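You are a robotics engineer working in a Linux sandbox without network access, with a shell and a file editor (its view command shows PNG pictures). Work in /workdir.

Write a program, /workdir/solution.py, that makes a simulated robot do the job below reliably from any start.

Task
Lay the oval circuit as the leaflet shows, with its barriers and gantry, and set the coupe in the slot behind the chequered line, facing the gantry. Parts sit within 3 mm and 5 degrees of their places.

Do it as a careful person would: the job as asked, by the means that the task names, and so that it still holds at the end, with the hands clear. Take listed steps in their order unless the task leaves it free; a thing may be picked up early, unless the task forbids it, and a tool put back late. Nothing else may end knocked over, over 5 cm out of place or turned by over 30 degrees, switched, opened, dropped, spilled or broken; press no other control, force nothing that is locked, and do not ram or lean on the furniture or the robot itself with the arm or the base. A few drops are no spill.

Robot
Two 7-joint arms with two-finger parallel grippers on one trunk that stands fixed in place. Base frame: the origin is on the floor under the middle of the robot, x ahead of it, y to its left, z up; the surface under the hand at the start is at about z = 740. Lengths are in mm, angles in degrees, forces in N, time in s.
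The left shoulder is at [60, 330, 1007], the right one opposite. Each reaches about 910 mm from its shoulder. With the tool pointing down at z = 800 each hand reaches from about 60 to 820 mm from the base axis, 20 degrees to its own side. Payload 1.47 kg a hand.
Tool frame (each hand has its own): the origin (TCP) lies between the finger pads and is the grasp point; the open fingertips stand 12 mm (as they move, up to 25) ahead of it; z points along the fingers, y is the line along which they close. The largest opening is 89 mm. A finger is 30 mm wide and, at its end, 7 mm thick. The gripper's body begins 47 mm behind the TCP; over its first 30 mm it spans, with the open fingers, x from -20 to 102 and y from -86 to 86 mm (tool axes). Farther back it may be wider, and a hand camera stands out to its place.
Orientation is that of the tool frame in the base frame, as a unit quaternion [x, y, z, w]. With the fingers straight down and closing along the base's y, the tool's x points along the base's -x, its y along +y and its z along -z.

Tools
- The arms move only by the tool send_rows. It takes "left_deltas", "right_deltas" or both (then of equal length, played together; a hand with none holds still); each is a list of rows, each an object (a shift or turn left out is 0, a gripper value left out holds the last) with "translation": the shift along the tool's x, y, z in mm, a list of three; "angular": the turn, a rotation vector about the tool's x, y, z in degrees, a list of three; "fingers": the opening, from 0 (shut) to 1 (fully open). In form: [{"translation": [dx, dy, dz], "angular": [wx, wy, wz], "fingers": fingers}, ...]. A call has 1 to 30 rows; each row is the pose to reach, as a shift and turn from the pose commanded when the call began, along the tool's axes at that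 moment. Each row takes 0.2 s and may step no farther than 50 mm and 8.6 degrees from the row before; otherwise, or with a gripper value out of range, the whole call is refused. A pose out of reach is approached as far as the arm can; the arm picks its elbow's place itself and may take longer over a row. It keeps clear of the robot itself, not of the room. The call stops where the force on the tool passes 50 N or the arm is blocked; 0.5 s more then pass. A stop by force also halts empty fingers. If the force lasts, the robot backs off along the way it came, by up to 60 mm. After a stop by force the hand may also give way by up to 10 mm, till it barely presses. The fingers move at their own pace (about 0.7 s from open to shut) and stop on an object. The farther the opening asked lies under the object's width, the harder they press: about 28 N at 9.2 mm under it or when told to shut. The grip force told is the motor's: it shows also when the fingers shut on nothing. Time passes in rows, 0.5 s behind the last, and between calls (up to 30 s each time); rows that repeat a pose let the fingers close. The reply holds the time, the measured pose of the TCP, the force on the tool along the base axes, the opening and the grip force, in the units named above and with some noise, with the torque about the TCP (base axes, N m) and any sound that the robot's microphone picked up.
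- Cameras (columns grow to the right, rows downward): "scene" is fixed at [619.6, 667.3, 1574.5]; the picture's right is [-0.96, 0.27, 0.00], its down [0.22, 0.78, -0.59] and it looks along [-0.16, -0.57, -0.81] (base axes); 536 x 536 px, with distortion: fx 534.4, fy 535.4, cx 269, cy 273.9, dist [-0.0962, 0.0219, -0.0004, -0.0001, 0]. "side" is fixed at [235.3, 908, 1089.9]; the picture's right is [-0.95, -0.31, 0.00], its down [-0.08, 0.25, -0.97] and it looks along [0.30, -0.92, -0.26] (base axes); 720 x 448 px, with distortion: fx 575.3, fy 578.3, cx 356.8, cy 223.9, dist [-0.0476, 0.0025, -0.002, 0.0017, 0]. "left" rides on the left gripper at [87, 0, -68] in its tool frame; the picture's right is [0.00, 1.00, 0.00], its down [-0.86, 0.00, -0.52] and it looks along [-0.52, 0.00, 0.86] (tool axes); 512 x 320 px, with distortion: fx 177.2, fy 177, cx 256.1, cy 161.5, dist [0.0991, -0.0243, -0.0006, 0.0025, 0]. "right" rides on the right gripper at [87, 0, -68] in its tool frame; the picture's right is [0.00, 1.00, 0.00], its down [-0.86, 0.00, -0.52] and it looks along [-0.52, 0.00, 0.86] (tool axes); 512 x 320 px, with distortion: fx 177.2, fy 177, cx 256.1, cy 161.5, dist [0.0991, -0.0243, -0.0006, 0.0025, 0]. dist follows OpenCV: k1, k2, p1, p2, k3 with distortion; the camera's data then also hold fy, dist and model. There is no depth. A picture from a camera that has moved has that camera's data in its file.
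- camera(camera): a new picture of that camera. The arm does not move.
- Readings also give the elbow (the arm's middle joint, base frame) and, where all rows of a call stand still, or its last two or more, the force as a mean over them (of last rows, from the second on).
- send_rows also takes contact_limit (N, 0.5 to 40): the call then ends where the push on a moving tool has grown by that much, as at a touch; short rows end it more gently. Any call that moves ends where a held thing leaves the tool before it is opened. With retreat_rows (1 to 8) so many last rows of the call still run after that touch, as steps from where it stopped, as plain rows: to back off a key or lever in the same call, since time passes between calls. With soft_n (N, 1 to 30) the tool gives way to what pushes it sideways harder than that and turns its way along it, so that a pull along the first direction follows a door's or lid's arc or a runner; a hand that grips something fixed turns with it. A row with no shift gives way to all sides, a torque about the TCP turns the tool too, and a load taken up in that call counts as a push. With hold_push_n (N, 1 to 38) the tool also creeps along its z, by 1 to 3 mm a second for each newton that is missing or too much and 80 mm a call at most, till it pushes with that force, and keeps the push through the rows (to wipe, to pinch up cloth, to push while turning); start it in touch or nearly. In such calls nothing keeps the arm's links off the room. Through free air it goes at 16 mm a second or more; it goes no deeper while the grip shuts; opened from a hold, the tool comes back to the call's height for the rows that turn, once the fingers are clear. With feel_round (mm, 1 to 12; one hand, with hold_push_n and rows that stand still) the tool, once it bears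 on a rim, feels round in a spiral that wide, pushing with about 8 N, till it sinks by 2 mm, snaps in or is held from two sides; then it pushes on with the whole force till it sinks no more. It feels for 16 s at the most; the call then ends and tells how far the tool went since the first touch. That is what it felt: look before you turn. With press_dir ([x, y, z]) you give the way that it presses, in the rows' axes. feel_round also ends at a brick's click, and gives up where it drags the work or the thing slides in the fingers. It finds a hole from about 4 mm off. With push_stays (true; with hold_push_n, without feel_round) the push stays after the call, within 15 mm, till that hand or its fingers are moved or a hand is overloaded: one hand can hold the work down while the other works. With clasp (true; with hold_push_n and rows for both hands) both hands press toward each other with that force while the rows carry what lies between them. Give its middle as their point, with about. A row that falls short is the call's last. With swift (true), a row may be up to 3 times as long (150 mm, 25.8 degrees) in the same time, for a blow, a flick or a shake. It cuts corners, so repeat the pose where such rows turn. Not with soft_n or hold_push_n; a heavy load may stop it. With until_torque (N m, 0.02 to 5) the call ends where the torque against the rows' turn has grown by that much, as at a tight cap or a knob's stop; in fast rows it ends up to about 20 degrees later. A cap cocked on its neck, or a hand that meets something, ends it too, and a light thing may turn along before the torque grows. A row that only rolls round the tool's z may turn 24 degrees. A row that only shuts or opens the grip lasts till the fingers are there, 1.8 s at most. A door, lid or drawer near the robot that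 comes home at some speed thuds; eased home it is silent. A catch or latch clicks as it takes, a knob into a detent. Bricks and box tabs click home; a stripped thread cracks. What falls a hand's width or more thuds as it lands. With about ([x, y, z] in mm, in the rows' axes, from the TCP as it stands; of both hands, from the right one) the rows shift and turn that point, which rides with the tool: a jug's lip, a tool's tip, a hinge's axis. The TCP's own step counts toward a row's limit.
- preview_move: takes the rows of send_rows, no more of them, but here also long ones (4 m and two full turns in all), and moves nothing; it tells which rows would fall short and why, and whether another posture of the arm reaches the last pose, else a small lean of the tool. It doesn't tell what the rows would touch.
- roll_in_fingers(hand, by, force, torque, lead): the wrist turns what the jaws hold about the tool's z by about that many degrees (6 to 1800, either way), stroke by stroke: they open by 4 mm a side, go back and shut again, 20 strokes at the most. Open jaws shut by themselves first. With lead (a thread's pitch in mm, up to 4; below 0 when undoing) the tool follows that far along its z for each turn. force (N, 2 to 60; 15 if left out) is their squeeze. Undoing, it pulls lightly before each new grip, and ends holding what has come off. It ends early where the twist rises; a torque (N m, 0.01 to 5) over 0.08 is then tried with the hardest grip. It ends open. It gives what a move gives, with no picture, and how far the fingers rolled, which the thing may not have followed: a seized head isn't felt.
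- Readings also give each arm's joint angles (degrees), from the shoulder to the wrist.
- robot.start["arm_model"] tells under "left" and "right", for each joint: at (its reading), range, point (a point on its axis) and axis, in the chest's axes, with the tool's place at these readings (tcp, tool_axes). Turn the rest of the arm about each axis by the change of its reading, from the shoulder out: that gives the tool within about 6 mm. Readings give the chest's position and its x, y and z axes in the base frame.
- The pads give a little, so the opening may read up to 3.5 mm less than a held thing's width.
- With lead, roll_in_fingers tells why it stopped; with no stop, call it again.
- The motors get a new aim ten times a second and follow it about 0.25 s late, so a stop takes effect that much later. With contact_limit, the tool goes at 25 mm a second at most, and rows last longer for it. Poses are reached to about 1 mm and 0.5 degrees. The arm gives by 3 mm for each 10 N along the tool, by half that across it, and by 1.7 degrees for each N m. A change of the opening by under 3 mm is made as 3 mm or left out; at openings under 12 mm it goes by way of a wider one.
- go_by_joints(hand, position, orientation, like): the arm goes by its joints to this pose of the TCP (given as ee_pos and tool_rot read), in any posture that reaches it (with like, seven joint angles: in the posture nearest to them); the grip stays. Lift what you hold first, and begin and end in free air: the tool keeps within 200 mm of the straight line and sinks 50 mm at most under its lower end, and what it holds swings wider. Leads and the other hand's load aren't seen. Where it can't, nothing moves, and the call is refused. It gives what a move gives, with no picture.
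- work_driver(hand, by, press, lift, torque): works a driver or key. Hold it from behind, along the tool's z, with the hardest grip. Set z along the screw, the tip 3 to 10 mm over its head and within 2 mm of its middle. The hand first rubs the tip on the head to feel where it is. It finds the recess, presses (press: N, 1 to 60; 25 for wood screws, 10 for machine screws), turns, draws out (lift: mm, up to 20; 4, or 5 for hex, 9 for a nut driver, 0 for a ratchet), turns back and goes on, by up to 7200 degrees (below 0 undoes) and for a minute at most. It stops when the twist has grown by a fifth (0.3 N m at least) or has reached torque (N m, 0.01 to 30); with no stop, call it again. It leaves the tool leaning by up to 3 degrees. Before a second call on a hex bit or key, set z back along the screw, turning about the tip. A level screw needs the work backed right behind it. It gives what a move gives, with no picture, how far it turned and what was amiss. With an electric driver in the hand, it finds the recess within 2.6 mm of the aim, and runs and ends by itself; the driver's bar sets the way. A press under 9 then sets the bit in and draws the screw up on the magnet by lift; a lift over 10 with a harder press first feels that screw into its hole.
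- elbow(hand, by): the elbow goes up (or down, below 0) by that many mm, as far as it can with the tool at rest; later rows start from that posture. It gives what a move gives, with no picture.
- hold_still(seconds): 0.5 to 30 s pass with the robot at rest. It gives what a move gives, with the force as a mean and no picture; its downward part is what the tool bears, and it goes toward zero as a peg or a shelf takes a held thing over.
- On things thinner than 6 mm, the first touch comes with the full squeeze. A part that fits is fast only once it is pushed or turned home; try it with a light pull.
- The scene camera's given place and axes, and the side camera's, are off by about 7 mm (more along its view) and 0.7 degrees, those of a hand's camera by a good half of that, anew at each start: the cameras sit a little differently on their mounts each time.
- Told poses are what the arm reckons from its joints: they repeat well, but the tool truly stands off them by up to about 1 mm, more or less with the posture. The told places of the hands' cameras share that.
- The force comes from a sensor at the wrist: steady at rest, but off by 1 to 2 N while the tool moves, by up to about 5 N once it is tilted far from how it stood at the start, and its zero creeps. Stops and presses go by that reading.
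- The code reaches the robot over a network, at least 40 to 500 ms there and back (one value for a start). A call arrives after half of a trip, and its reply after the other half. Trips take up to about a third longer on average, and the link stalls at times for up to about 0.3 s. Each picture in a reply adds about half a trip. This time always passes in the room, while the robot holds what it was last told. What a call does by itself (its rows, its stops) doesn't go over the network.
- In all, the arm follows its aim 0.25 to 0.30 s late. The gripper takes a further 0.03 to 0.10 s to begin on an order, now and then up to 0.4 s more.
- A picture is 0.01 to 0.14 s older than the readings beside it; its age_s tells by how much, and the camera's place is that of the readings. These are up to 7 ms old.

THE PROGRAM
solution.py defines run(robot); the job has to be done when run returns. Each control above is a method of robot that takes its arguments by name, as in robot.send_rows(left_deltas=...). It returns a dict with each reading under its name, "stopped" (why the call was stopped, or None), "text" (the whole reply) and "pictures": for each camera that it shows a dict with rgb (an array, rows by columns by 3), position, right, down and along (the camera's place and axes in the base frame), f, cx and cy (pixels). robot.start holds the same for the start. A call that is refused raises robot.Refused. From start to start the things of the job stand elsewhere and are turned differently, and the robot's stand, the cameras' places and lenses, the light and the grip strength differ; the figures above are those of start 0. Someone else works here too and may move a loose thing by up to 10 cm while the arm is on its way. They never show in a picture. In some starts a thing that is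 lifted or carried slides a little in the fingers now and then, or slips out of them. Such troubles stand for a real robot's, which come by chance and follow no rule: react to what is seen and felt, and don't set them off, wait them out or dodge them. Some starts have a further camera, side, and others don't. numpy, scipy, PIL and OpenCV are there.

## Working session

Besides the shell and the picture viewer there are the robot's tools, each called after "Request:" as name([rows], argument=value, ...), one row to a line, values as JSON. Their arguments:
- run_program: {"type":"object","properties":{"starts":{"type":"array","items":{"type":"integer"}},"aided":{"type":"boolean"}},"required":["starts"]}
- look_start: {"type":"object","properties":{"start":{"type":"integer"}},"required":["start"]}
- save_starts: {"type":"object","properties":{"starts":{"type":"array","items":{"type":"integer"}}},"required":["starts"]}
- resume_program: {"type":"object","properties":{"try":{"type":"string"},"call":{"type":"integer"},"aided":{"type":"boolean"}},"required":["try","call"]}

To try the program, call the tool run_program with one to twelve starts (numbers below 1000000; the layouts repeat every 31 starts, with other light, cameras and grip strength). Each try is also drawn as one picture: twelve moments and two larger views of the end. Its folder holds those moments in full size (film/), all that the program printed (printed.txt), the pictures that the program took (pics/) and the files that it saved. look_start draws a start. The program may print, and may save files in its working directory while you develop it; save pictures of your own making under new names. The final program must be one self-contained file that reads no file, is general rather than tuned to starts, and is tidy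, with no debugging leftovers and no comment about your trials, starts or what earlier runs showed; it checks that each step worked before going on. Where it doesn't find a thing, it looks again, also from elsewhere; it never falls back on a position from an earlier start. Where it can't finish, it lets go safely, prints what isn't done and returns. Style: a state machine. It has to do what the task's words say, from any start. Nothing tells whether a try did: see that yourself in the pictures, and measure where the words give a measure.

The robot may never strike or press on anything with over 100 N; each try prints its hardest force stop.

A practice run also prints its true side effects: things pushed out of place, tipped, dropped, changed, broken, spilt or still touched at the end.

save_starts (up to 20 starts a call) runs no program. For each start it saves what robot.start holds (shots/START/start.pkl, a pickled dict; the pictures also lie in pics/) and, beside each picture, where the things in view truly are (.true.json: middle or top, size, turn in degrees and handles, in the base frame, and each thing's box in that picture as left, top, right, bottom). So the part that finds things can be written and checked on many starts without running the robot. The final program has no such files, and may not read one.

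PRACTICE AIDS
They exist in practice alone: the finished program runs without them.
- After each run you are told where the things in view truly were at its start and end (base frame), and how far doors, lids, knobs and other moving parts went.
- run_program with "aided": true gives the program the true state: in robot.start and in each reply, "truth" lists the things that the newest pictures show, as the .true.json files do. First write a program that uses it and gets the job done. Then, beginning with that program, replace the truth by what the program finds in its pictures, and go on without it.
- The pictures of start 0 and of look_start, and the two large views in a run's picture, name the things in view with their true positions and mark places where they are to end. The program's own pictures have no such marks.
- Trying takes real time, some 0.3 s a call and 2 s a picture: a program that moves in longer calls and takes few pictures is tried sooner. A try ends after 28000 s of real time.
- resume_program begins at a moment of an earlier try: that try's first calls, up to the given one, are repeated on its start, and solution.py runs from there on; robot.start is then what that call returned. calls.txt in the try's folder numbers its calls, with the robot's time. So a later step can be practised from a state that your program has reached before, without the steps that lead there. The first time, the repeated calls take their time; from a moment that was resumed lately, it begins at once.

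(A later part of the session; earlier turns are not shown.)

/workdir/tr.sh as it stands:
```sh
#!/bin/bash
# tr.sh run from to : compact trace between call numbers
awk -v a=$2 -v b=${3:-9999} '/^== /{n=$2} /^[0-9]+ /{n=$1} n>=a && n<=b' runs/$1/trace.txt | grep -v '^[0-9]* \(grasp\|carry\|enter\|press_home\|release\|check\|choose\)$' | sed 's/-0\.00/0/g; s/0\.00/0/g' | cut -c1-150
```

```bash
cd /workdir; cat src/f_arm.py; cat src/b_models.py
```

```text
# ---------------------------------------------------------------- the arms

FULL_OPENING = 89.0
DOWN = frame(pitch=180)


def fingertip(opening):
    """How far the fingertips stand ahead of the TCP: the fingers swing forward as they shut."""
    return 12 + np.sqrt(55 ** 2 - (opening / 2 - 9) ** 2) - np.sqrt(55 ** 2 - (FULL_OPENING / 2 - 9) ** 2)


def hide_fingers(view, mount, opening, margin):
    """Marks the hand's own fingers in its camera's view as unusable."""
    inner, tip = opening / 2, fingertip(opening)
    pad = [(x, y, z) for x in (-15, 15) for y in (inner, inner + 7) for z in (tip, tip - 42)]
    bracket = [(x, y, z) for x in (-9, 9) for y in (inner + 5, inner + 13.5) for z in (tip - 6, tip - 42)]
    outline = (inner + 2, tip - 40), (inner + 17, tip - 38), (inner + 42, tip - 62), (inner + 42, -75), (0, -75)
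    link = [(x, y, z) for x in (-18, 18) for y, z in outline]
    body = [(x, y, -47) for x in (-20, 40) for y in (0, 60)]
    mask = np.zeros(view.usable.shape, np.uint8)
    for points, side in itertools.product((pad, bracket, link, body), (1, -1)):
        pixels = project(view.lens, apply(inverse(mount), np.array(points) * [1, side, 1]))
        fill(mask, cv2.convexHull(np.float32(pixels))[:, 0], 1)
    view.usable &= cv2.dilate(mask, np.ones((2 * margin + 1,) * 2, np.uint8)) == 0


class Linkage:
    """One arm's kinematics, in the base frame."""

    def __init__(self, start, name):
        model = start["arm_model"][name]
        chest = rigid(np.array(start["chest axes"]).T, start["chest position"])
        self.zero, self.limits = np.array(model["at"]), np.array(model["range"])
        self.points = apply(chest, model["point"])
        axes = np.array(model["axis"]) @ chest[:3, :3].T
        self.axes = axes / np.linalg.norm(axes, axis=1)[:, None]
        self.tool = chest @ rigid(Rotation.from_matrix(np.array(model["tool_axes"]).T).as_matrix(), model["tcp"])

    def forward(self, joints):
        """The tool's pose, and a point on and the direction of each joint's axis."""
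        turns = Rotation.from_rotvec(self.axes * (joints - self.zero)[:, None], degrees=True).as_matrix()
        rotation, shift, points, axes = np.eye(3), np.zeros(3), [], []
        for turn, point, axis in zip(turns, self.points, self.axes):
            points.append(rotation @ point + shift)
            axes.append(rotation @ axis)
            rotation = rotation @ turn
            shift = points[-1] - rotation @ point
        return rigid(rotation, shift) @ self.tool, np.array(points), np.array(axes)

    def solve(self, pose, joints, moving=slice(None), steps=12):
        """Joint angles near the given ones that reach a pose, or None."""
        joints = np.array(joints, float)
        for _ in range(steps):
            tool, points, axes = self.forward(joints)
            turn = Rotation.from_matrix(pose[:3, :3] @ tool[:3, :3].T).as_rotvec()
            error = np.r_[(pose[:3, 3] - tool[:3, 3]) / 300, turn]
            if abs(error).max() < 2e-3:
                return joints
            jacobian = np.vstack([np.cross(axes, tool[:3, 3] - points).T / 300, axes.T])[:, moving]
            step = jacobian.T @ np.linalg.solve(jacobian @ jacobian.T + 1e-3 * np.eye(6), error)
            joints[moving] += np.degrees(step) * min(1, 0.5 / abs(step).max())
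        return None

    def upright(self, pose):
        """The posture for a pose with the elbow straight up, or None."""
        out = pose[:2, 3] - self.points[0, :2]
        joints = np.array([np.degrees(np.arctan2(out[1], out[0])) * self.axes[0, 2], 25, 0, 105, 0, 50, 0])
        tool, _, axes = self.forward(joints)
        joints[6] = wrap(yaw_of(pose) - yaw_of(tool)) * np.sign(axes[6, 2])
        joints = self.solve(pose, joints, [0, 1, 3, 4, 5, 6], 25)
        if joints is not None:
            joints[6] = wrap(joints[6])
        return joints

    def slack(self, joints):
        """The degrees left before the nearest joint limit."""
        return min((joints - self.limits[:, 0]).min(), (self.limits[:, 1] - joints).min())


class Slipped(Exception):
    """The part in an arm's fingers has left them."""


def rows_between(start, end, pace):
    step = step_between(start, end)
    count = int(max(np.linalg.norm(step[:3]) / pace, np.linalg.norm(step[3:]) / 7)) + 1
    return [start @ nudge(step * (i + 1) / count) for i in range(count)]


class Arm:
    """Moves one arm and takes its camera's pictures. Its poses are in the mat's frame."""

    def __init__(self, robot, name):
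        self.robot, self.name = robot, name
        self.side = 1 if name == "left" else -1
        self.linkage = Linkage(robot.start, name)
        self.note(robot.start)
        self.aim = self.told
        self.told_mount = inverse(self.told) @ View(robot.start["pictures"][name]).told
        self.mount = self.told_mount
        self.mat = NOMINAL_MAT
        self.drift = np.zeros(6)
        self.calibrated = False
        self.empty_opening = None
        self.rows = []

    def note(self, reply):
        name = self.name
        self.told = rigid(Rotation.from_quat(reply[name + "_tool_rot"]).as_matrix(), reply[name + "_ee_pos"])
        self.joints = np.array(reply[name + "_joint angles"])
        self.opening, self.stopped = reply[name + "_opening"], reply.get("stopped")
        self.force = np.array(reply[name + "_force"])  # dev

    def on_mat(self, pose):
        pose = inverse(self.mat) @ pose
        return rigid(nudge(self.drift)[:3, :3] @ pose[:3, :3], pose[:3, 3] + self.drift[:3])

    def in_base(self, pose):
        return self.mat @ rigid(nudge(-self.drift)[:3, :3] @ pose[:3, :3], pose[:3, 3] - self.drift[:3])

    @property
    def pose(self):
        return self.on_mat(self.told)

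    @property
    def loaded(self):
        return self.empty_opening is not None

    def keep_aim(self, aim):
        """Keeps track of the commanded pose, from which rows count; the arm stands near it unless it was halted."""
        miss = step_between(aim, self.told)
        usual = np.repeat([0.7, 0.3], 3)
        halted = self.stopped or (abs(miss) > 3 * usual).any()
        self.aim = self.told if halted else aim @ nudge(miss - np.clip(miss, -usual, usual))

    def send(self, poses, opening=None, **options):
        """Plays one row for each pose."""
        aims, rows = [self.in_base(pose) for pose in poses], []
        for aim in aims:
            step = step_between(self.aim, aim)
            rows.append({"translation": step[:3].tolist(), "angular": step[3:].tolist()})
            if opening is not None:
                rows[-1]["fingers"] = float(np.clip(opening / FULL_OPENING, 0, 1))
        self.note(self.robot.send_rows(**{self.name + "_deltas": rows}, **options))
        self.keep_aim(aims[-1])
        if self.loaded and self.opening < self.empty_opening + 1.5:
            self.empty_opening = None
            raise Slipped

    def move(self, *poses, pace=30.0, **options):
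        """Goes straight from pose to pose; tells whether it got to the last."""
        legs = zip((self.on_mat(self.aim),) + poses, poses)
        return self.follow([row for start, end in legs for row in rows_between(start, end, pace)], **options)

    def follow(self, path, **options):
        """Goes through poses that lie one row apart; tells whether it got to the last."""
        self.rows = [self.pose] + path
        for first in range(0, len(path), 26):
            part = path[first:first + 26]
            self.send(part, **options)
            distance, angle = gap_between(self.pose, part[-1])
            if self.stopped or distance > 5 or angle > 2:
                return False
        return True

    def lower(self, by, **options):
        return self.move(raised(self.on_mat(self.aim), -by), **options)

    def settle(self, pose, point=(0, 0, 0), **options):
        """Goes to a pose, then steps sideways till a point of the tool is as near its place as the arm allows."""
        self.move(pose, **options)
        for _ in range(2):
            miss = (apply(pose, point) - apply(self.pose, point))[:2]
            if self.stopped or np.linalg.norm(miss) < 0.6:
                break
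            self.move(frame(*miss * 0.75) @ self.on_mat(self.aim), **options)

    def grip(self, width):
        """Shuts the fingers hard on a part; tells whether they stopped at about its width."""
        asked = max(width - 12, 0)
        self.send([self.on_mat(self.aim)], asked)
        if max(width - 5, 2) < self.opening < width + 3:
            self.empty_opening = asked
        return self.loaded

    def open(self, opening):
        self.empty_opening = None
        self.send([self.on_mat(self.aim)], opening)

    def last_stretch(self):
        """Poses, a little apart, that the hand went through just before it came to rest."""
        here = self.pose
        now = int(np.argmin([sum(gap_between(here, row)) for row in self.rows]))
        return [here] + rows_between(here, self.rows[max(now - 2, 0)], 8)

    def travel(self, pose):
        """Goes by the joints to a pose in free air, elbow up; tells whether it got there."""
        target = self.in_base(pose)
        joints = self.linkage.upright(target)
        if joints is None:
            return False
        try:
            self.note(self.robot.go_by_joints(hand=self.name, position=target[:3, 3].tolist(), like=joints.tolist(),
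                                              orientation=Rotation.from_matrix(target[:3, :3]).as_quat().tolist()))
        except self.robot.Refused:
            return False
        self.keep_aim(target)
        return not self.stopped and gap_between(self.pose, pose)[0] < 8

    def picture(self):
        view = View(self.robot.camera(camera=self.name)["pictures"][self.name])
        hide_fingers(view, self.mount, self.opening, 2 if self.calibrated else 12)
        balance(view)
        view.arm, view.pose = self, inverse(self.mat) @ self.told @ self.mount
        return view

    def calibration_picture(self, arms, views):
        """Takes a picture; if the grid shows in it, calibrates with it and the earlier views and returns it."""
        view = self.picture()
        shift = np.eye(4) if views else find_mat([view], np.eye(4), 45, [0])
        if shift is None:
            return None
        view.pose = inverse(shift) @ view.pose
        view.doubt = locate_camera(view, (8.0, 1.5), (14, 8, 4, 2, 1.5, 1.5))
        if view.doubt == np.inf:
            return None
        calibrate(arms, views + [view])
        return view

    def look(self):
        """Takes a picture, and learns from the mat's grid in it where the hand truly is."""
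        view = self.picture()
        locate_camera(view, (1.0, 0.25), (4, 2, 1.5))
        reckoned, seen = inverse(self.mat) @ self.told, view.pose @ inverse(self.mount)
        turn = Rotation.from_matrix(seen[:3, :3] @ reckoned[:3, :3].T).as_rotvec(degrees=True)
        self.drift = np.r_[seen[:3, 3] - reckoned[:3, 3], turn]
        return view


def calibrate(arms, views):
    """Finds where the mat lies and how the hands' cameras truly sit, from views located on its grid."""
    views = [view for view in views if view.doubt < 1.5]
    guess, noise = arms[0].mat, np.repeat([0.7, 0.2], 3)

    def unpack(values):
        fixes = {arm: nudge(values[3 + 6 * i:9 + 6 * i]) for i, arm in enumerate(arms)}
        return guess @ frame(values[0], values[1], yaw=values[2]), fixes

    def errors(values):
        mat, fixes = unpack(values)
        misses = [step_between(mat @ view.pose, view.told @ fixes[view.arm]) / noise for view in views]
        return np.concatenate(misses + [values[:3] / 50, values[3:] / np.tile(np.repeat([4, 0.5], 3), len(arms))])

    mat, fixes = unpack(least_squares(errors, np.zeros(3 + 6 * len(arms)), loss="soft_l1", f_scale=2).x)
    for arm in arms:
        arm.mat, arm.mount, arm.drift = mat, arm.told_mount @ fixes[arm], np.zeros(6)
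        arm.calibrated = sum(view.arm is arm for view in views) >= 3


# ---------------------------------------------------------------- the set's parts
# Each part's frame lies in the middle of its underside; the fingers close along its y.

Solid = namedtuple("Solid", "points faces normals offsets caps")

DARK, SLOT, WHITE, RAIL, RED, YELLOW, ORANGE, BLACK, TEAL, LETTERING = range(10)
PALETTE = np.float32([[78, 80, 86], [25, 27, 29], [215, 212, 205], [170, 165, 155], [165, 60, 55],
                      [175, 145, 40], [185, 92, 40], [40, 38, 36], [55, 105, 118], [160, 170, 170]])
MAT_COLOUR = np.float32([88, 150, 100])

TRACK_HEIGHT = 10.0
HALF_WIDTH = 27.9
CURVE_RADIUS = 85.0
SHORT_LENGTH = 65.0
BARRIER_RADIUS = 113.4
BARRIER_HOLE = (37.1, 11.45)
GANTRY_PEGS = (46.0, 23.5)
COUPE_PLACE = -12.8
STAND_HEIGHT = 5.0


def prism(outline, bottom, top):
    """An upright solid on a counter-clockwise outline."""
    outline = np.array(outline, float)
    count = len(outline)
    points = np.vstack([np.c_[outline, np.full(count, z)] for z in (bottom, top)])
    edges = np.roll(outline, -1, 0) - outline
    normals = np.c_[edges[:, 1], -edges[:, 0], np.zeros(count)] / np.hypot(*edges.T)[:, None]
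    normals = np.vstack([normals, [0, 0, -1], [0, 0, 1]])
    faces = [[i, (i + 1) % count, (i + 1) % count + count, i + count] for i in range(count)]
    faces += [list(range(count)), list(range(count, 2 * count))]
    offsets = np.array([normal @ points[face[0]] for normal, face in zip(normals, faces)])
    return Solid(points, faces, normals, offsets, 2)


def hull(points):
    shape = ConvexHull(np.array(points, float))
    return Solid(shape.points, list(shape.simplices), shape.equations[:, :3], -shape.equations[:, 3], 0)


def box(x, y, z):
    (x0, x1), (y0, y1) = sorted(x), sorted(y)
    return prism([(x0, y0), (x1, y0), (x1, y1), (x0, y1)], *sorted(z))


def arc(radius, first, last, count, centre):
    """Points on a circle round (0, centre); the angles count from the lowest point."""
    angles = np.radians(np.linspace(first, last, count))
    return list(zip(radius * np.sin(angles), centre - radius * np.cos(angles)))


def along_arc(radius, angle, z):
    return frame(0, radius, z, angle) @ frame(0, -radius)


def disc(x, y, radius):
    return [(x + radius * np.cos(a), y + radius * np.sin(a)) for a in np.arange(10) * np.pi / 5]


def peg(x, y):
    return prism(disc(x, y, 1.9), TRACK_HEIGHT, TRACK_HEIGHT + 7.5)


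def track_solids(ends, right_edge=(), left_edge=()):
    """A piece of track; each end's frame points outward and has a dovetail tab and a socket."""
    end = [(-0.3, -HALF_WIDTH), (-0.3, 13.5), (-7.6, 11.3), (-7.6, 23.7), (-0.3, 21.5), (-0.3, HALF_WIDTH)]
    tab = [(0, -21, 0), (0, -14, 0), (7, -23, 0), (7, -12, 0), (0, -21, 7), (0, -14, 7), (7, -23, 7), (7, -12, 7),
           (0, -19.5, 9.8), (0, -15.5, 9.8), (5, -20.5, 9.8), (5, -14.5, 9.8)]
    front, back = (list(apply(pose, np.c_[end, np.zeros(len(end))])[:, :2]) for pose in ends)
    outline = front + list(left_edge) + back + list(right_edge)
    return [prism(outline, 0, TRACK_HEIGHT)] + [hull(apply(pose, tab)) for pose in ends]


def paint_track(across, z, normal):
    paint = np.full(len(z), DARK, np.uint8)
    top = (normal[:, 2] > 0.99) & (abs(z - TRACK_HEIGHT) < 0.1)
    across = abs(across)
    paint[top & (across < 1.55)] = SLOT
    paint[top & (abs(across - 7.4) < 0.47)] = RAIL
    paint[top & (abs(across - 26.3) < 0.82)] = WHITE
    paint[abs(normal[:, 2]) < 0.1] = BLACK
    return paint, top


def paint_short(x, y, z, normal):
    return paint_track(y, z, normal)[0]


def paint_curve(x, y, z, normal):
    radius = np.hypot(x, CURVE_RADIUS - y)
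    paint, top = paint_track(radius - CURVE_RADIUS, z, normal)
    block = np.rint(np.degrees(np.arctan2(x, CURVE_RADIUS - y)) / 6.8)
    kerb = top & (radius > 59.5) & (radius < 65) & (abs(block) < 5)
    paint[kerb] = np.where(block[kerb] % 2, WHITE, RED)
    return paint


def paint_terminal(x, y, z, normal):
    paint, top = paint_track(y, z, normal)
    chequer = top & (abs(x - 29) < 4) & (abs(abs(y) - 16.8) < 8)
    light = (((abs(y) - 8.8) // 4 + (y > 0) + (x > 29)) % 2) == 0
    paint[chequer] = np.where(light[chequer], WHITE, SLOT)
    paint[top & (abs(x + 20) < 13.2) & (abs(y + 17.7) < 2.9)] = LETTERING
    paint[top & (abs(x - 0.8) < 4.8) & (abs(y + 18) < 1.9)] = LETTERING
    paint[(y > HALF_WIDTH - 0.2) & (abs(x + 10) < 40.2)] = TEAL
    lid = (normal[:, 2] > 0.99) & (z > 20)
    paint[lid & (abs(x + 11) < 24.7) & (abs(y - 50.2) < 2.3) & (abs(x + 9.3) > 1.5)] = LETTERING
    for socket, colour in ((-34.3, RED), (12, BLACK)):
        paint[lid & (abs(np.hypot(x - socket, y - 37) - 3.1) < 1.3)] = colour
    return paint


def paint_barrier(x, y, z, normal):
    paint = np.full(len(z), WHITE, np.uint8)
    wall = (abs(np.hypot(x, BARRIER_RADIUS - y) - BARRIER_RADIUS) < 1.4) & (abs(normal[:, 1]) > 0.8)
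    paint[wall & (abs(abs(z - 9.1) - 3) < 1.5)] = RED
    paint[(abs(normal[:, 2]) > 0.9) & (np.hypot(abs(x) - BARRIER_HOLE[0], y - BARRIER_HOLE[1]) < 2.3)] = BLACK
    return paint


def paint_gantry(x, y, z, normal):
    paint = np.full(len(z), YELLOW, np.uint8)
    panel = (abs(normal[:, 0]) > 0.9) & (abs(y) < 19) & (abs(z - 47.9) < 4.9)
    paint[panel] = BLACK
    paint[(abs(x) > 5.95) & (z > 41)] = RED
    paint[(normal[:, 2] < -0.9) & (np.hypot(x, abs(y) - GANTRY_PEGS[1]) < 2.3)] = BLACK
    return paint


def paint_coupe(x, y, z, normal):
    paint = np.full(len(z), ORANGE, np.uint8)
    y, upper = abs(y), normal[:, 2] > 0.5
    paint[upper & (abs(y - 2.05) < 1.3) & (x < 34.3)] = BLACK
    paint[upper & (y < 7.7) & ((abs(x + 19.05) < 3.75) | (abs(x - 0.5) < 3))] = BLACK
    paint[upper & (y < 3.3) & (abs(x + 8) < 3.4)] = WHITE
    paint[upper & (y < 1.4) & (abs(x + 8) < 2.1)] = DARK
    paint[(y > 8) & (y < 10.2) & (abs(x + 11) < 10) & (abs(z - 15.3) < 1.5) & ~upper] = BLACK
    wheel = np.minimum(np.hypot(x + 20.3, z - 5.7) / 5.7, np.hypot(x - 18.7, z - 5.2) / 5.2)
    paint[(y > 11) & (wheel < 1.03)] = BLACK
    paint[(y > 14) & (wheel < 0.6)] = DARK
    paint[(normal[:, 2] < -0.9) & (y < 9) & (abs(x - 0.5) < 27.5)] = BLACK
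    return paint


def mirrored(points):
    return [(x, side * y, z) for x, y, z in points for side in (1, -1)]


def coupe_solids():
    sections = [(-35, 11.5, 4, 10.8), (-31, 13.5, 3.3, 12.6), (-21, 16.3, 3, 14), (13, 16.3, 3, 13.3),
                (25, 15, 3, 12.1), (31, 12.5, 3.3, 10.2), (35, 7.5, 4, 7.6)]
    body = [point for x, half, low, high in sections
            for point in ((x, half - 1, low), (x, half, low + 1.5), (x, half, high - 2.5), (x, half - 2.8, high))]
    cabin = [(-31, 9, 12.6), (-22.8, 8.2, 15.6), (-15.3, 8.2, 18.4), (-9, 8.2, 19.6), (-2.5, 8.2, 18.9),
             (3.5, 9.5, 13.3), (-15, 10.3, 13), (-2, 10.3, 13)]
    wheels = [hull([(x, side * y, z) for x, z in disc(axle, radius, radius) for y in (11.5, 16.3)])
              for axle, radius in ((-20.3, 5.7), (18.7, 5.2)) for side in (1, -1)]
    return [hull(mirrored(body)), hull(mirrored(cabin))] + wheels


def barrier_solids():
    radius, (x, y) = BARRIER_RADIUS, BARRIER_HOLE
    wall = arc(radius + 1.2, -24, 24, 17, radius) + arc(radius - 1.2, 24, -24, 17, radius)
    feet = [box((side * x - 4.5, side * x + 4.5), (y - 4.6, y + 4.6), (0, 14)) for side in (1, -1)]
    return [prism(wall, 0, 16)] + feet


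def gantry_solids():
    solids = [box((-5.85, 5.85), (-28.25, 28.25), (40.7, 55.9))]
    for lamp in (-13.5, -4.5, 4.5, 13.5):
        solids.append(hull([(x, y, z) for y, z in disc(lamp, 47.9, 2.6) for x in (-6.4, 6.4)]))
    for y in (GANTRY_PEGS[1], -GANTRY_PEGS[1]):
        solids += [box((-3.8, 3.8), (y - 3.4, y + 3.4), (9.8, 40.7)), box((-9.7, 9.7), (y - 4.4, y + 4.4), (0, 9.8))]
    return solids


def surface_points(solid, spacing=2.5):
    """Points along a solid's edges and, for a prism, over its top."""
    points = []
    for face in solid.faces:
        for first, second in zip(solid.points[face], np.roll(solid.points[face], 1, 0)):
            points.append(np.linspace(first, second, int(np.linalg.norm(second - first) / spacing) + 2))
    if solid.caps:
        top = solid.points[solid.faces[-1]]
        outline = np.float32(top[:, :2])
        xs, ys = (np.arange(values.min(), values.max(), 2 * spacing) for values in top[:, :2].T)
        points += [[(x, y, top[0, 2])] for x in xs for y in ys if cv2.pointPolygonTest(outline, (x, y), False) > 0]
    points = np.vstack(points)
    return points[np.unique(np.rint(points / spacing * 1.5), axis=0, return_index=True)[1]]


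class Model:
    """A part's shape and paint."""

    def __init__(self, name, solids, paint, ends=()):
        self.name, self.solids, self.paint, self.ends = name, solids, paint, ends
        self.corners = np.vstack([solid.points for solid in solids])
        self.normals = np.vstack([solid.normals for solid in solids]).astype(np.float32)
        self.cloud = np.vstack([surface_points(solid) for solid in solids])
        self.middle = (self.corners.min(0) + self.corners.max(0)) / 2

    def resting(self, **turn):
        """The pose in which the part, turned this way, touches level ground."""
        return raised(frame(**turn), -apply(frame(**turn), self.corners)[:, 2].min())


SHORT_ENDS = frame(SHORT_LENGTH / 2), frame(-SHORT_LENGTH / 2, yaw=180)
TERMINAL_ENDS = frame(SHORT_LENGTH), frame(-SHORT_LENGTH, yaw=180)
CURVE_ENDS = along_arc(CURVE_RADIUS, 45, 0), along_arc(CURVE_RADIUS, -45, 0) @ frame(yaw=180)


def curve_solids():
    outer = arc(CURVE_RADIUS + HALF_WIDTH, -45, 45, 25, CURVE_RADIUS)
    inner = arc(CURVE_RADIUS - HALF_WIDTH, 45, -45, 19, CURVE_RADIUS)
    pegs = [peg(*point) for point in arc(108.5, -20, 20, 2, CURVE_RADIUS)]
    return track_solids(CURVE_ENDS, outer[1:-1], inner[1:-1]) + pegs


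def terminal_solids():
    pegs = [peg(GANTRY_PEGS[0], side * GANTRY_PEGS[1]) for side in (1, -1)]
    return track_solids(TERMINAL_ENDS) + [box((-49.3, 29.3), (HALF_WIDTH, 61.3), (0, 23.7))] + pegs


CURVE = Model("curve", curve_solids(), paint_curve, CURVE_ENDS)
SHORT = Model("short straight", track_solids(SHORT_ENDS), paint_short, SHORT_ENDS)
TERMINAL = Model("terminal track", terminal_solids(), paint_terminal, TERMINAL_ENDS)
BARRIER = Model("barrier", barrier_solids(), paint_barrier)
GANTRY = Model("gantry", gantry_solids(), paint_gantry)
COUPE = Model("coupe", coupe_solids(), paint_coupe)
```

```bash
cd /workdir; python tt.py 025_start212 340 365 coupe; ./tr.sh 025_start212 340 365 | cut -c1-220
```

```text
340 go r 0 [-155.3 -455.7  314.5] [25. -0.  0.] o 46.4 g 0.2 F [-0.2, -0.4, -0.3]  
341 go l 0 [-121.3 -178.   134.7] [-165.   -2.   -3.] o 70.7 g 0.2 F [0.1, 0.3, 0.0]  
342 cam [([-126, -175, 10], 135, 3)]
343 se l 12 [-122.  -178.8   64.5] [135.  -3.   0.] o 50.9 g 0.1 F [0.2, 0.2, 0.0]  
344 cam =
345 se l 1 [-122.2 -178.8   56.9] [135.  -3.   0.] o 50.9 g 0.1 F [0.2, 0.0, 0.2]  
346 se l 5 [-122.8 -177.2   31.9] [135.  -3.   0.] o 50.9 g 0.0 F [0.3, 0.4, 0.2]  
347 se l 1 [-122.8 -177.1   31.9] [135.  -3.   0.] o 31.9 g 25.8 F [0.2, 0.4, 0.2]  
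348 cam [([-125, -174, 10], 135, 3)]
349 se l 26 [-27.2  -4.1  60. ] [-110.   -0.    0.] o 31.9 g 26.5 F [0.1, 0.1, 0.0]  
350 se l 6 [-9.9 25.7 62.1] [-90.  -0.   0.] o 31.9 g 25.8 F [0.2, 0.4, -0.4]  
351 cam [([-10, 24, 38], -90, 3)]
352 se l 11 [74.8 15.4 47.9] [-90.  -0.  -0.] o 31.9 g 25.2 F [0.1, 0.1, -0.2]  
353 cam [([75, 13, 22], -90, 7)]
354 se l 2 [71.3 13.4 50.5] [-90.   3.   0.] o 31.9 g 26.1 F [2.8, 0.2, 0.5]  
355 se l 6 [71.1 13.3 42.6] [-90.   3.   0.] o 31.9 g 26.3 F [2.3, 1.7, 2.1]  
356 se l 1 [70.5 12.4 45.7] [-90.   3.  -0.] o 31.9 g 26.0 F [0.6, 0.5, 0.3]  
357 se l 1 [70.4 12.9 48.8] [-90.   3.  -0.] o 31.9 g 25.9 F [0.3, -0.1, 0.2]  
358 se l 8 [-1.  27.  54.3] [-90.  -0.  -0.] o 31.9 g 25.5 F [0.3, 0.2, -0.2]  
359 se l 2 [-0.4 27.  39.5] [-90.  -0.   0.] o 31.9 g 25.9 F [0.6, 0.1, -0.3]  
360 se l 7 [-0.9 27.5 32.1] [-90.  -0.   0.] o 31.9 g 25.4 F [0.5, 0.0, 0.4] stopped in row 7 (left hand): the forc 
361 se l 1 [-1.  27.5 32. ] [-90.  -0.   0.] o 46.0 g 0.1 F [0.4, 0.2, 0.2]  
362 se l 3 [-1.3 26.8 64.8] [-90.  -0.   0.] o 46.0 g 0.1 F [0.2, 0.2, 0.3]  
363 cam [([0, 25, 10], -90, 3)]
364 se l 12 [ -0.4  27.  135.2] [-150.   -0.    0.] o 46.0 g 0.0 F [0.1, -0.9, 0.1]  
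365 cam =
    hold 31.90 0.56 3201 [0.26 0 0.10 0 -0.01 0] [0.40 0.06 0 0 0 0.12]
    path 32 39.97
    load 0.56 3110 [-1.69 -0.06 -0.43 -0.11 3.51 0.16] px 1.72
    host terminal track 0.74 11378 [0.07 0.01 0] [0.05 0.14 0.18]
351 enter_slot
    pin -3.42 2.10 False
356 retry
    SETBACK it did not go in
357 divert
    path 8 31.48
358 set_down
    examine coupe 0.69 4169 [-0.21 25.1 1.16 -89.6 -3.30 0] [-0.04 -0.14 1.16 0.01 -3.30 0.42]
== 365 approach left coupe at [-0.21 25.1 1.16 -89.6 -3.30 0] -> coupe lean 0 open 51
    refresh coupe 0.75 [0.22 0.04 0 0 0 0.01]
    examine coupe 0.68 4234 [-0.20 25.0 1.16 -89.7 -3.30 0] [0.05 0.01 0 -0.01 0 -0.11]
```

```bash
cd /workdir; cat sm.py; python sm.py 025 | cut -c1-250; ls runs | awk -F_ '{print $1}' | uniq -c | tail -12
```

```text
"""summary of runs: python sm.py 014"""
import sys,glob,pickle,re,numpy as np
IDEAL={'curved track piece':[(44.3,-118.1,755,45),(43.1,119.3,755,135),(-63.1,-119.3,755,-45),(-64.3,118.1,755,-135)],
'short track piece':[(-95,-32.5,751,90),(-95,32.5,751,90)],
'crash barrier':[(65.1,-140.1,764,45),(65.1,140.1,764,135),(-85.1,-140.1,764,-45),(-85.1,140.1,764,-135)],
'start gantry':[(75,-46,784,-90)],'racing coupe':[(75,12.8,764,-90)],'terminal track':[(92,0,758,-90)]}
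def end_state(log,start):
    board=None
    for r in [start]+[r for _,_,r in log if isinstance(r,dict)]:
        for t in r.get('truth') or []:
            if t['name']=='circuit work board': board=t['centre']
        if board: break
    if not board: return 'no truth'
    T=[t for n,kw,r in [e for e in log if e[0]=='camera'][-6:] for t in r['truth']]
    out=[]
    for name,pl in IDEAL.items():
        for x,y,z,yaw in pl:
            c=[t for t in T if t['name']==name][::-1]
            if not c: out.append((99,name)); continue
            t=min(c,key=lambda t:round(np.hypot(t['centre'][0]-board[0]-x,t['centre'][1]-board[1]-y)/20))
            d=np.linalg.norm(np.array(t['centre'])-[board[0]+x,board[1]+y,z]); m=180 if name in('short track piece','start gantry') else 360
            a=abs((t['yaw']-yaw+m/2)%m-m/2)
            out.append((max(d,a*0.6,t['tilt']*1.0),'%s d%.1f a%.0f t%s'%(name.split()[0]+name.split()[1][:2],d,a,t['tilt'])))
    out.sort(reverse=True)
    return ('OK  ' if out[0][0]<2.5 else 'BAD ')+'; '.join(o[1] for o in out[:2])
for d in sorted(glob.glob('runs/%s_start*'%sys.argv[1]),key=lambda d:int(d.split('start')[1])):
    try: start,log=pickle.load(open(d+'/log.pkl','rb')); tr=open(d+'/trace.txt').read()
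    except Exception as e: print(d,e); continue
    c=lambda p:len(re.findall(p,tr))
    print(d.split('start')[1],'calls',len(log),'appr',c('== '),'pecks',c('peck '),'slip',c('recover'),'lose',c('LOSE'),'setb',c('SETBACK'),'retry',c(' retry'),'divert',c(' divert'),'amiss',c('AMISS'),'|',end_state(log,start))
205 calls 361 appr 15 pecks 13 slip 2 lose 2 setb 0 retry 0 divert 0 amiss 0 | OK  crashba d1.4 a0 t0; curvedtr d1.1 a0 t0
211 calls 345 appr 14 pecks 14 slip 0 lose 0 setb 0 retry 0 divert 0 amiss 0 | OK  startga d2.0 a0 t0; curvedtr d1.3 a1 t0
212 calls 418 appr 17 pecks 16 slip 1 lose 1 setb 1 retry 1 divert 1 amiss 0 | BAD curvedtr d3.3 a1 t0; crashba d3.3 a1 t0
213 calls 367 appr 15 pecks 13 slip 0 lose 1 setb 0 retry 0 divert 0 amiss 0 | OK  crashba d1.4 a0 t0; curvedtr d1.1 a0 t0
214 calls 347 appr 14 pecks 13 slip 0 lose 0 setb 0 retry 0 divert 0 amiss 0 | OK  crashba d1.4 a0 t0; curvedtr d1.1 a0 t0
215 calls 382 appr 16 pecks 13 slip 0 lose 1 setb 0 retry 0 divert 0 amiss 0 | OK  crashba d1.4 a0 t0; curvedtr d1.3 a0 t0
216 calls 375 appr 16 pecks 15 slip 0 lose 1 setb 0 retry 0 divert 0 amiss 0 | OK  curvedtr d1.7 a0 t0; crashba d1.6 a0 t0
217 calls 392 appr 17 pecks 14 slip 0 lose 1 setb 0 retry 0 divert 0 amiss 0 | OK  curvedtr d1.7 a0 t0; crashba d1.4 a0 t0
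218 calls 326 appr 13 pecks 13 slip 0 lose 0 setb 0 retry 0 divert 0 amiss 0 | OK  crashba d1.4 a0 t0; crashba d1.4 a0 t0
219 calls 344 appr 13 pecks 15 slip 0 lose 0 setb 0 retry 0 divert 0 amiss 0 | BAD curvedtr d2.5 a0 t0; crashba d2.1 a0 t0
220 calls 335 appr 13 pecks 15 slip 0 lose 0 setb 0 retry 0 divert 0 amiss 0 | OK  curvedtr d1.7 a0 t0; crashba d1.6 a0 t0
221 calls 387 appr 17 pecks 13 slip 2 lose 3 setb 0 retry 0 divert 0 amiss 0 | OK  curvedtr d1.7 a0 t0; crashba d1.4 a0 t0
     12 014
      1 015
      1 016
      6 017
     12 018
      1 019
      1 020
      1 021
     12 022
     12 023
     12 024
     12 025
```

```bash
cd /workdir; cat dev.py mk.sh fin.py head.txt; cat src/a_geometry.py; cat src/e_finding.py
```

```text
DEBUG = False
_out = []
def six(T):
    return np.r_[T[:3, 3], Rotation.from_matrix(T[:3, :3]).as_euler('ZYX', degrees=True)]
def _f(x):
    if isinstance(x, np.ndarray): return '[' + ' '.join('%.1f' % v if abs(v) >= 9.95 else '%.2f' % v for v in x.ravel()) + ']'
    return '%.2f' % x if isinstance(x, (float, np.floating)) else str(x)
def note(*a):
    _out.append('    ' + ' '.join(_f(x) for x in a))
def trace(job, state):
    n = len(job.robot.log); _state[0] = state.__name__
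    s = '%d %s' % (n, state.__name__)
    if state.__name__ == 'approach':
        p = job.plan
        s = '== ' + s + ' %s %s at %s -> %s lean %.0f open %.0f' % (p.arm.name, p.part.model.name, _f(six(p.part.pose)), p.place.name if p.place else _f(six(p.target)[[0, 1, 3]]), tilt_of(p.grip.entry @ DOWN), p.opening)
    _out.append(s)
_searches = []
_search = search
def search(model, count, views, known, area, hints=(), disproved=()):
    t = _time.process_time()
    found = _search(model, count, views, known, area, hints, disproved)
    _searches.append(dict(call=len(_robot[0].log), model=model.name, count=count, views=[(v.tag, v.pose) for v in views], known=[(p.model.name, p.pose) for p in known], area=np.packbits(area), hints=hints, found=[p.pose for p in found]))
    if len(views) != 8 or len(found) < count: note('search', model.name, count, len(views), '%.0fs' % (_time.process_time() - t), *[six(p.pose) for p in found])
    return found
_robot = []
_picture = Arm.picture
def _tagged(self):
    v = _picture(self); v.tag = (len(_robot[0].log), self.name, self.mount, self.opening, self.calibrated); return v
Arm.picture = _tagged
_records = []
def _snap(job, kind, part, views, **more):
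    _records.append(dict(kind=kind, call=len(_robot[0].log), part=job.parts.index(part), parts=[(p.model.name, p.pose, p.place.name if p.place else None) for p in job.parts],
                         views=[(v.tag, v.pose) for v in views], mat=job.arms[0].mat, **more))
_examine = Job.examine
def _ex(self, part, views):
    _snap(self, 'examine', part, views, state=_state[0]); return _examine(self, part, views)
Job.examine = _ex
_hosts = Job.measure_hosts
def _mh(self, place, view):
    for host in self.hosts(place): _snap(self, 'host', host, [view], state=_state[0])
    if self.plan.arm.loaded: _snap(self, 'load', self.plan.part, [view], state=_state[0], tool=self.plan.arm.pose)
    return _hosts(self, place, view)
Job.measure_hosts = _mh
_state = ['']
def run(robot):
    robot = Recorder(robot); _robot.append(robot)
    try:
        (DevJob if 'DevJob' in globals() else Job)(robot).run()
    finally:
        robot.dump()
        _pickle.dump(_records, open('records.pkl', 'wb'))
        _pickle.dump(_searches, open('searches.pkl', 'wb'))
        open('trace.txt', 'w').write('\n'.join(_out) + '\n')
#!/bin/bash
cd /workdir; ./build.sh; cat core.py rec.py dev.py $1 > solution.py; python -c "import ast;ast.parse(open('solution.py').read())"
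import glob,re,ast,sys
parts=[open(f).read().strip('\n') for f in sorted(glob.glob('src/[a-y]_*.py'))]
s='\n\n\n'.join(parts)+'\n'
s=''.join(l for l in s.splitlines(True) if not l.rstrip().endswith('# dev'))
s=s.replace(', show=None','')
head=open('head.txt').read()
s=head+s+'\n\ndef run(robot):\n    Job(robot).run()\n'
ast.parse(s); open(sys.argv[1] if len(sys.argv)>1 else 'solution.py','w').write(s)
"""Lays the slot-car oval with its barriers and gantry, and sets the coupe in its slot.

The hands' cameras are located by the grid on the work mat, and each part is measured by drawing its model into their
pictures. The class Job at the end is the state machine. For one place after another it chooses a part, a hand and a
grip, measures and grips the part, carries it, feels it into its joints, lets go and checks it. A part that slips, has
been moved or does not go in is looked for, stood up or set aside if need be, and taken again.
"""
import copy
import functools
import itertools
from collections import Counter, namedtuple

import cv2
import numpy as np
from scipy.ndimage import gaussian_filter1d, map_coordinates
from scipy.optimize import least_squares
from scipy.spatial import ConvexHull, cKDTree
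from scipy.spatial.transform import Rotation


# ---------------------------------------------------------------- poses (4 x 4, mm and degrees)

def rigid(rotation, shift):
    pose = np.eye(4)
    pose[:3, :3], pose[:3, 3] = rotation, shift
    return pose


def frame(x=0.0, y=0.0, z=0.0, yaw=0.0, pitch=0.0, roll=0.0):
    return rigid(Rotation.from_euler("ZYX", [yaw, pitch, roll], degrees=True).as_matrix(), [x, y, z])


UPRIGHT = frame()


def inverse(pose):
    return rigid(pose[:3, :3].T, -pose[:3, :3].T @ pose[:3, 3])


def apply(pose, points):
    return np.asarray(points) @ pose[:3, :3].T + pose[:3, 3]


def nudge(step):
    """The pose made of a shift and a rotation vector."""
    return rigid(Rotation.from_rotvec(step[3:], degrees=True).as_matrix(), step[:3])


def step_between(first, second):
    """The shift and rotation vector from one pose to another, in the first one's axes."""
    change = inverse(first) @ second
    return np.r_[change[:3, 3], Rotation.from_matrix(change[:3, :3]).as_rotvec(degrees=True)]


def gap_between(first, second):
    """Distance and angle between two poses."""
    step = step_between(first, second)
    return np.linalg.norm(step[:3]), np.linalg.norm(step[3:])


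def yaw_of(pose):
    return np.degrees(np.arctan2(pose[1, 0], pose[0, 0]))


def tilt_of(pose):
    return np.degrees(np.arccos(np.clip(pose[2, 2], -1, 1)))


def wrap(angle):
    return (angle + 180) % 360 - 180


def raised(pose, by):
    return rigid(pose[:3, :3], pose[:3, 3] + [0, 0, by])


def levelled(pose, z):
    return frame(pose[0, 3], pose[1, 3], z, yaw_of(pose))



# ---------------------------------------------------------------- finding the parts

class Rest:
    """A way in which a part lies on level ground, and two heights at which its colour then shows."""

    def __init__(self, pose, *heights):
        self.pose, self.heights = pose, np.array(heights)


HOLLOW_UP, ARCHED = Rest(BARRIER.resting(roll=90), 3, 8), Rest(BARRIER.resting(roll=-90), 9, 14)
FACE_DOWN, ON_ONE_LEG = Rest(GANTRY.resting(pitch=94.7), 4, 10), Rest(GANTRY.resting(roll=90), 49, 54)
ON_ROOF = Rest(COUPE.resting(pitch=165.4), 9, 14)
ON_PIN = frame(z=1.15, pitch=-3.3)

Looks = namedtuple("Looks", "hue share good rests")
LOOKS = {
    TERMINAL: Looks("grey", 0.4, 0.5, [Rest(UPRIGHT, 2, 9)]),
    CURVE: Looks("grey", 0.4, 0.6, [Rest(UPRIGHT, 2, 9)]),
    SHORT: Looks("grey", 0.4, 0.6, [Rest(UPRIGHT, 2, 9)]),
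    COUPE: Looks("orange", 0.2, 0.45, [Rest(UPRIGHT, 9, 14), ON_ROOF]),
    GANTRY: Looks("yellow", 0.35, 0.6, [Rest(UPRIGHT, 44, 54), FACE_DOWN, ON_ONE_LEG]),
    BARRIER: Looks("pale", 0.6, 0.62, [Rest(UPRIGHT, 2, 14), ARCHED, HOLLOW_UP]),
}
SEARCH_CELL = 2.0
SEARCH_X, SEARCH_Y = np.arange(TABLE_EDGE, 280, SEARCH_CELL), np.arange(-580, 580, SEARCH_CELL)
LEVELS = [-MAT_THICKNESS, 0.0, TRACK_HEIGHT]


class Part:
    """One of the set's parts, where it was last seen, and the place on the circuit that it has taken."""

    def __init__(self, model, pose):
        self.model, self.pose, self.place = model, pose, None

    @property
    def cloud(self):
        return apply(self.pose, self.model.cloud)

    @property
    def middle(self):
        return apply(self.pose, self.model.middle)

    @property
    def rest(self):
        return max(LOOKS[self.model].rests, key=lambda rest: rest.pose[2, :3] @ self.pose[2, :3])

    @property
    def toppled(self):
        return self.rest.pose is not UPRIGHT


def hue_map(view, hue):
    """How well each pixel's colour suits a kind of part, from 0 to 1, with narrow marks filled in."""
    image = np.maximum(blur(view.image, 0.7), 0) + 4
    red, green, blue = np.moveaxis(image / image.sum(2, keepdims=True), 2, 0)
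    light, yellowness = image.mean(2), (green - blue) / np.maximum(red - blue, 0.05)

    def ramp(value, zero, one):
        return np.clip((value - zero) / (one - zero), 0, 1)

    neutral = ramp(red - blue, 0.11, 0.06)
    dark, reddish = ramp(light, 110, 85), ramp(yellowness, 0.3, 0.15)
    suits = {"grey": ramp(green - (red + blue) / 2, 0.10, 0.05) * neutral * ramp(light, 150, 110),
             "pale": ramp(green - red, 0.10, 0.05) * np.max([neutral, dark, reddish], 0),
             "yellow": ramp(green - blue, 0.12, 0.17) * ramp(red - green, -0.01, 0.02) * ramp(yellowness, 0.5, 0.62),
             "orange": ramp(red - blue, 0.22, 0.30) * ramp(yellowness, 0.55, 0.43)}[hue]
    size = 11 if hue == "yellow" else 5
    return cv2.morphologyEx(suits, cv2.MORPH_CLOSE, cv2.getStructuringElement(cv2.MORPH_ELLIPSE, (size, size)))


def stencil(model, pose, height):
    """Weights on a level raster round a part's origin: above 0 on what reaches this height, below 0 beside it."""
    half = int(np.linalg.norm(model.corners, axis=1).max() / SEARCH_CELL) + 6
    mask = np.zeros((4 * (2 * half + 1),) * 2, np.uint8)
    for solid in model.solids:
        points = apply(pose, solid.points)
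        if points[:, 2].max() > height:
            for face in solid.faces:
                fill(mask, (points[face][:, 1::-1] / SEARCH_CELL + half + 0.5) * 4 - 0.5, 1)
    away = cv2.distanceTransform(1 - mask, cv2.DIST_L2, 3) * SEARCH_CELL / 4
    inside, beside = (cv2.resize(np.float32(area), None, fx=0.25, fy=0.25, interpolation=cv2.INTER_AREA)
                      for area in (away < 0.6, (away > 4) & (away < 10)))
    return inside / inside.sum() - 1.2 * beside / beside.sum()


def candidates(model, rest, heights, views, maps, area):
    """Poses in an area at which the views' colours suggest a part that rests in this way, the likeliest first."""
    plan = top_down(views, maps, SEARCH_X, SEARCH_Y, heights)
    breadth = int((np.ptp(model.corners, axis=0)[:2].min() + 14) / SEARCH_CELL) | 1
    plan = cv2.morphologyEx(plan, cv2.MORPH_TOPHAT, np.ones((breadth, breadth), np.uint8))
    poses = [frame(yaw=yaw) @ rest for yaw in np.arange(0, 360, 7.5)]
    stencils = [stencil(model, pose, heights[0]) for pose in poses]
    scores = np.array([cv2.filter2D(plan, -1, weights, borderType=cv2.BORDER_CONSTANT) for weights in stencils])
    best, quarter, found = scores.max(0), len(poses) // 4, []
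    for i, j in np.argwhere((best > 0.15) & area & (best == cv2.dilate(best, np.ones((9, 9))))):
        turns = scores[:, i, j]
        first = turns.argmax()
        second = (first + quarter + np.roll(turns, -first - quarter)[:2 * quarter + 1].argmax()) % len(poses)
        found += [(turns[k], frame(SEARCH_X[i], SEARCH_Y[j]) @ poses[k])
                  for k in (first, second) if turns[k] > 0.7 * turns[first]]
    return [pose for _, pose in sorted(found, key=lambda entry: -entry[0])]


def share_in_view(part, view, values=None):
    """The share of a part that a view shows, each point weighted by a map of the view if one is given."""
    limit = np.array(view.usable.shape[::-1]) - 1
    cols, rows = pixels = np.rint(np.clip(view.pixels(part.cloud[::7]), 0, limit)).astype(int).T
    shown = view.usable[rows, cols] & (pixels.T % limit > 0).all(1)
    return np.mean(shown if values is None else shown * values[rows, cols])


def neighbours(part, others):
    return [other for other in others if np.linalg.norm(other.middle - part.middle) < 170]


def overlap(part, others):
    """The share of a part that lies inside other parts."""
    clouds = [other.cloud for other in neighbours(part, others)]
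    return np.mean(cKDTree(np.vstack(clouds)).query(part.cloud[::3])[0] < 3.5) if clouds else 0.0


def supports(part, others):
    """The other parts that a part lies on."""
    return [other for other in neighbours(part, others) if other.middle[2] < part.middle[2] - 2
            and np.mean(cKDTree(other.cloud[:, :2]).query(part.cloud[::5, :2])[0] < 4) > 0.15]


def clear_views(part, views, others, count=2):
    """The views that show a part largest and most fully, without the other parts save those that it lies on."""
    def best(views, count):
        scores = [share_in_view(part, view) ** 2 / np.linalg.norm(part.middle - view.pose[:3, 3]) for view in views]
        return [views[i] for i in np.argsort(scores)[::-1][:count] if scores[i] > max(0.45 * max(scores), 3e-4)]

    below = supports(part, others)
    hiding = [other for other in others if other not in below]
    return best([view.without(hiding) for view in best(views, count + 1)], count)


def best_fit(*results):
    return max(results, key=lambda result: result.match)


def measure(part, views, others, stages=(2, 1, 0)):
    """Fits a part near its pose, as lying flat on the table, the mat or the track unless the views tell otherwise."""
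    model, rest, views = part.model, part.rest.pose, clear_views(part, views, others)
    footing = part.pose @ inverse(rest)
    level = min(LEVELS + [STAND_HEIGHT] * (model is COUPE), key=lambda level: abs(level - footing[2, 3]))
    flat = first = fit(model, levelled(footing, level) @ rest, views, FLAT, stages, rest)
    if 0.35 < flat.match < 0.8:
        shifts = ([along_arc(CURVE_RADIUS, angle, 0) for angle in (-14, -7, 7, 14)] if model is CURVE
                  else [frame(10), frame(-10), frame(0, 10), frame(0, -10)])
        starts = [first.pose @ inverse(rest) @ shift @ rest for shift in shifts]
        flat = best_fit(first, *(fit(model, pose, views, FLAT, axes=rest) for pose in starts))
    if model is COUPE and not part.toppled:
        flat = best_fit(flat, fit(model, flat.pose @ ON_PIN, views, FLAT, (1, 0), ON_PIN))
    if tilt_of(footing) > 2 or abs(footing[2, 3] - level) > 2:
        starts = [part.pose]
    else:
        starts = [flat.pose, first.pose] if gap_between(first.pose, flat.pose)[0] > 3 else [flat.pose]
    stages = (1, 0) if flat.match > 0.8 else (2, 1, 0)
    free = best_fit(*(fit(model, pose, views, FREE, stages, rest) for pose in starts))
    margin = 0.05 if len(views) < 2 or supports(part, others) else 0.02
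    return flat if flat.match > free.match - margin else free


def plausible(part, views, others):
    """Whether a part is well in view, has its colour, and lies on the table, the mat, the stand or another part."""
    lowest, inside, views = part.cloud[:, 2].min(), overlap(part, others), clear_views(part, views, others)
    rests = -MAT_THICKNESS - 3 < lowest < 3 + STAND_HEIGHT * (part.model is COUPE) or (lowest > 0 and inside > 0)
    shown = max([share_in_view(part, view) for view in views], default=0)
    coloured = max([share_in_view(part, view, hue_map(view, LOOKS[part.model].hue)) for view in views], default=0)
    if DEBUG: print('       coloured %.2f shown %.2f lowest %.1f inside %.2f' % (coloured, shown, lowest, inside))  # dev
    apart = inside < (0.5 if supports(part, others) else 0.3)
    return rests and apart and shown > 0.45 and coloured > LOOKS[part.model].share * shown


def guesses(model, count, views, known, area):
    """Parts that the views' colours suggest: first beside the known parts, then on top of them."""
    hue, _, _, rests = LOOKS[model]
    maps = [hue_map(view, hue) for view in views]
    beside = [values * view.without(known).usable for view, values in zip(views, maps)]
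    for rest in rests:
        for pose in candidates(model, rest.pose, rest.heights, views, beside, area)[:6 + 3 * count]:
            if overlap(Part(model, pose), known) < 0.45:
                yield Part(model, pose)
    for rest in rests if known else []:
        poses = candidates(model, raised(rest.pose, TRACK_HEIGHT), rest.heights + TRACK_HEIGHT, views, maps, area)
        yield from itertools.islice((Part(model, pose) for pose in poses if supports(Part(model, pose), known)), 6)


def search(model, count, views, known, area, hints=(), disproved=()):
    """Up to so many parts of one kind that the views show, apart from the known ones; hints are poses to try too."""
    good, found, sure = LOOKS[model].good, [], []
    for guess in itertools.chain(guesses(model, count, views, known, area), (Part(model, pose) for pose in hints)):
        if overlap(guess, sure) > 0.45:
            continue
        result = measure(guess, views, known, (3, 2, 1, 0))
        part = Part(model, result.pose)
        refuted = sum(other.model is model and overlap(part, [other]) > 0.8 for other in disproved) > 1
        if DEBUG: print('    ', model.name, six(guess.pose), six(result.pose), round(result.match, 2), round(result.seen), round(overlap(part, known + sure), 2), plausible(part, views, known + sure))  # dev
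        if result.match > good and not refuted and plausible(part, views, known + sure):
            found.append((result.match, part))
            sure += [part] if result.match > good + 0.15 else []
            if len(sure) == count:
                return sure
    chosen = []
    for _, part in sorted(found, key=lambda entry: -entry[0]):
        if overlap(part, chosen) < 0.3:
            chosen.append(part)
    return chosen[:count]
```

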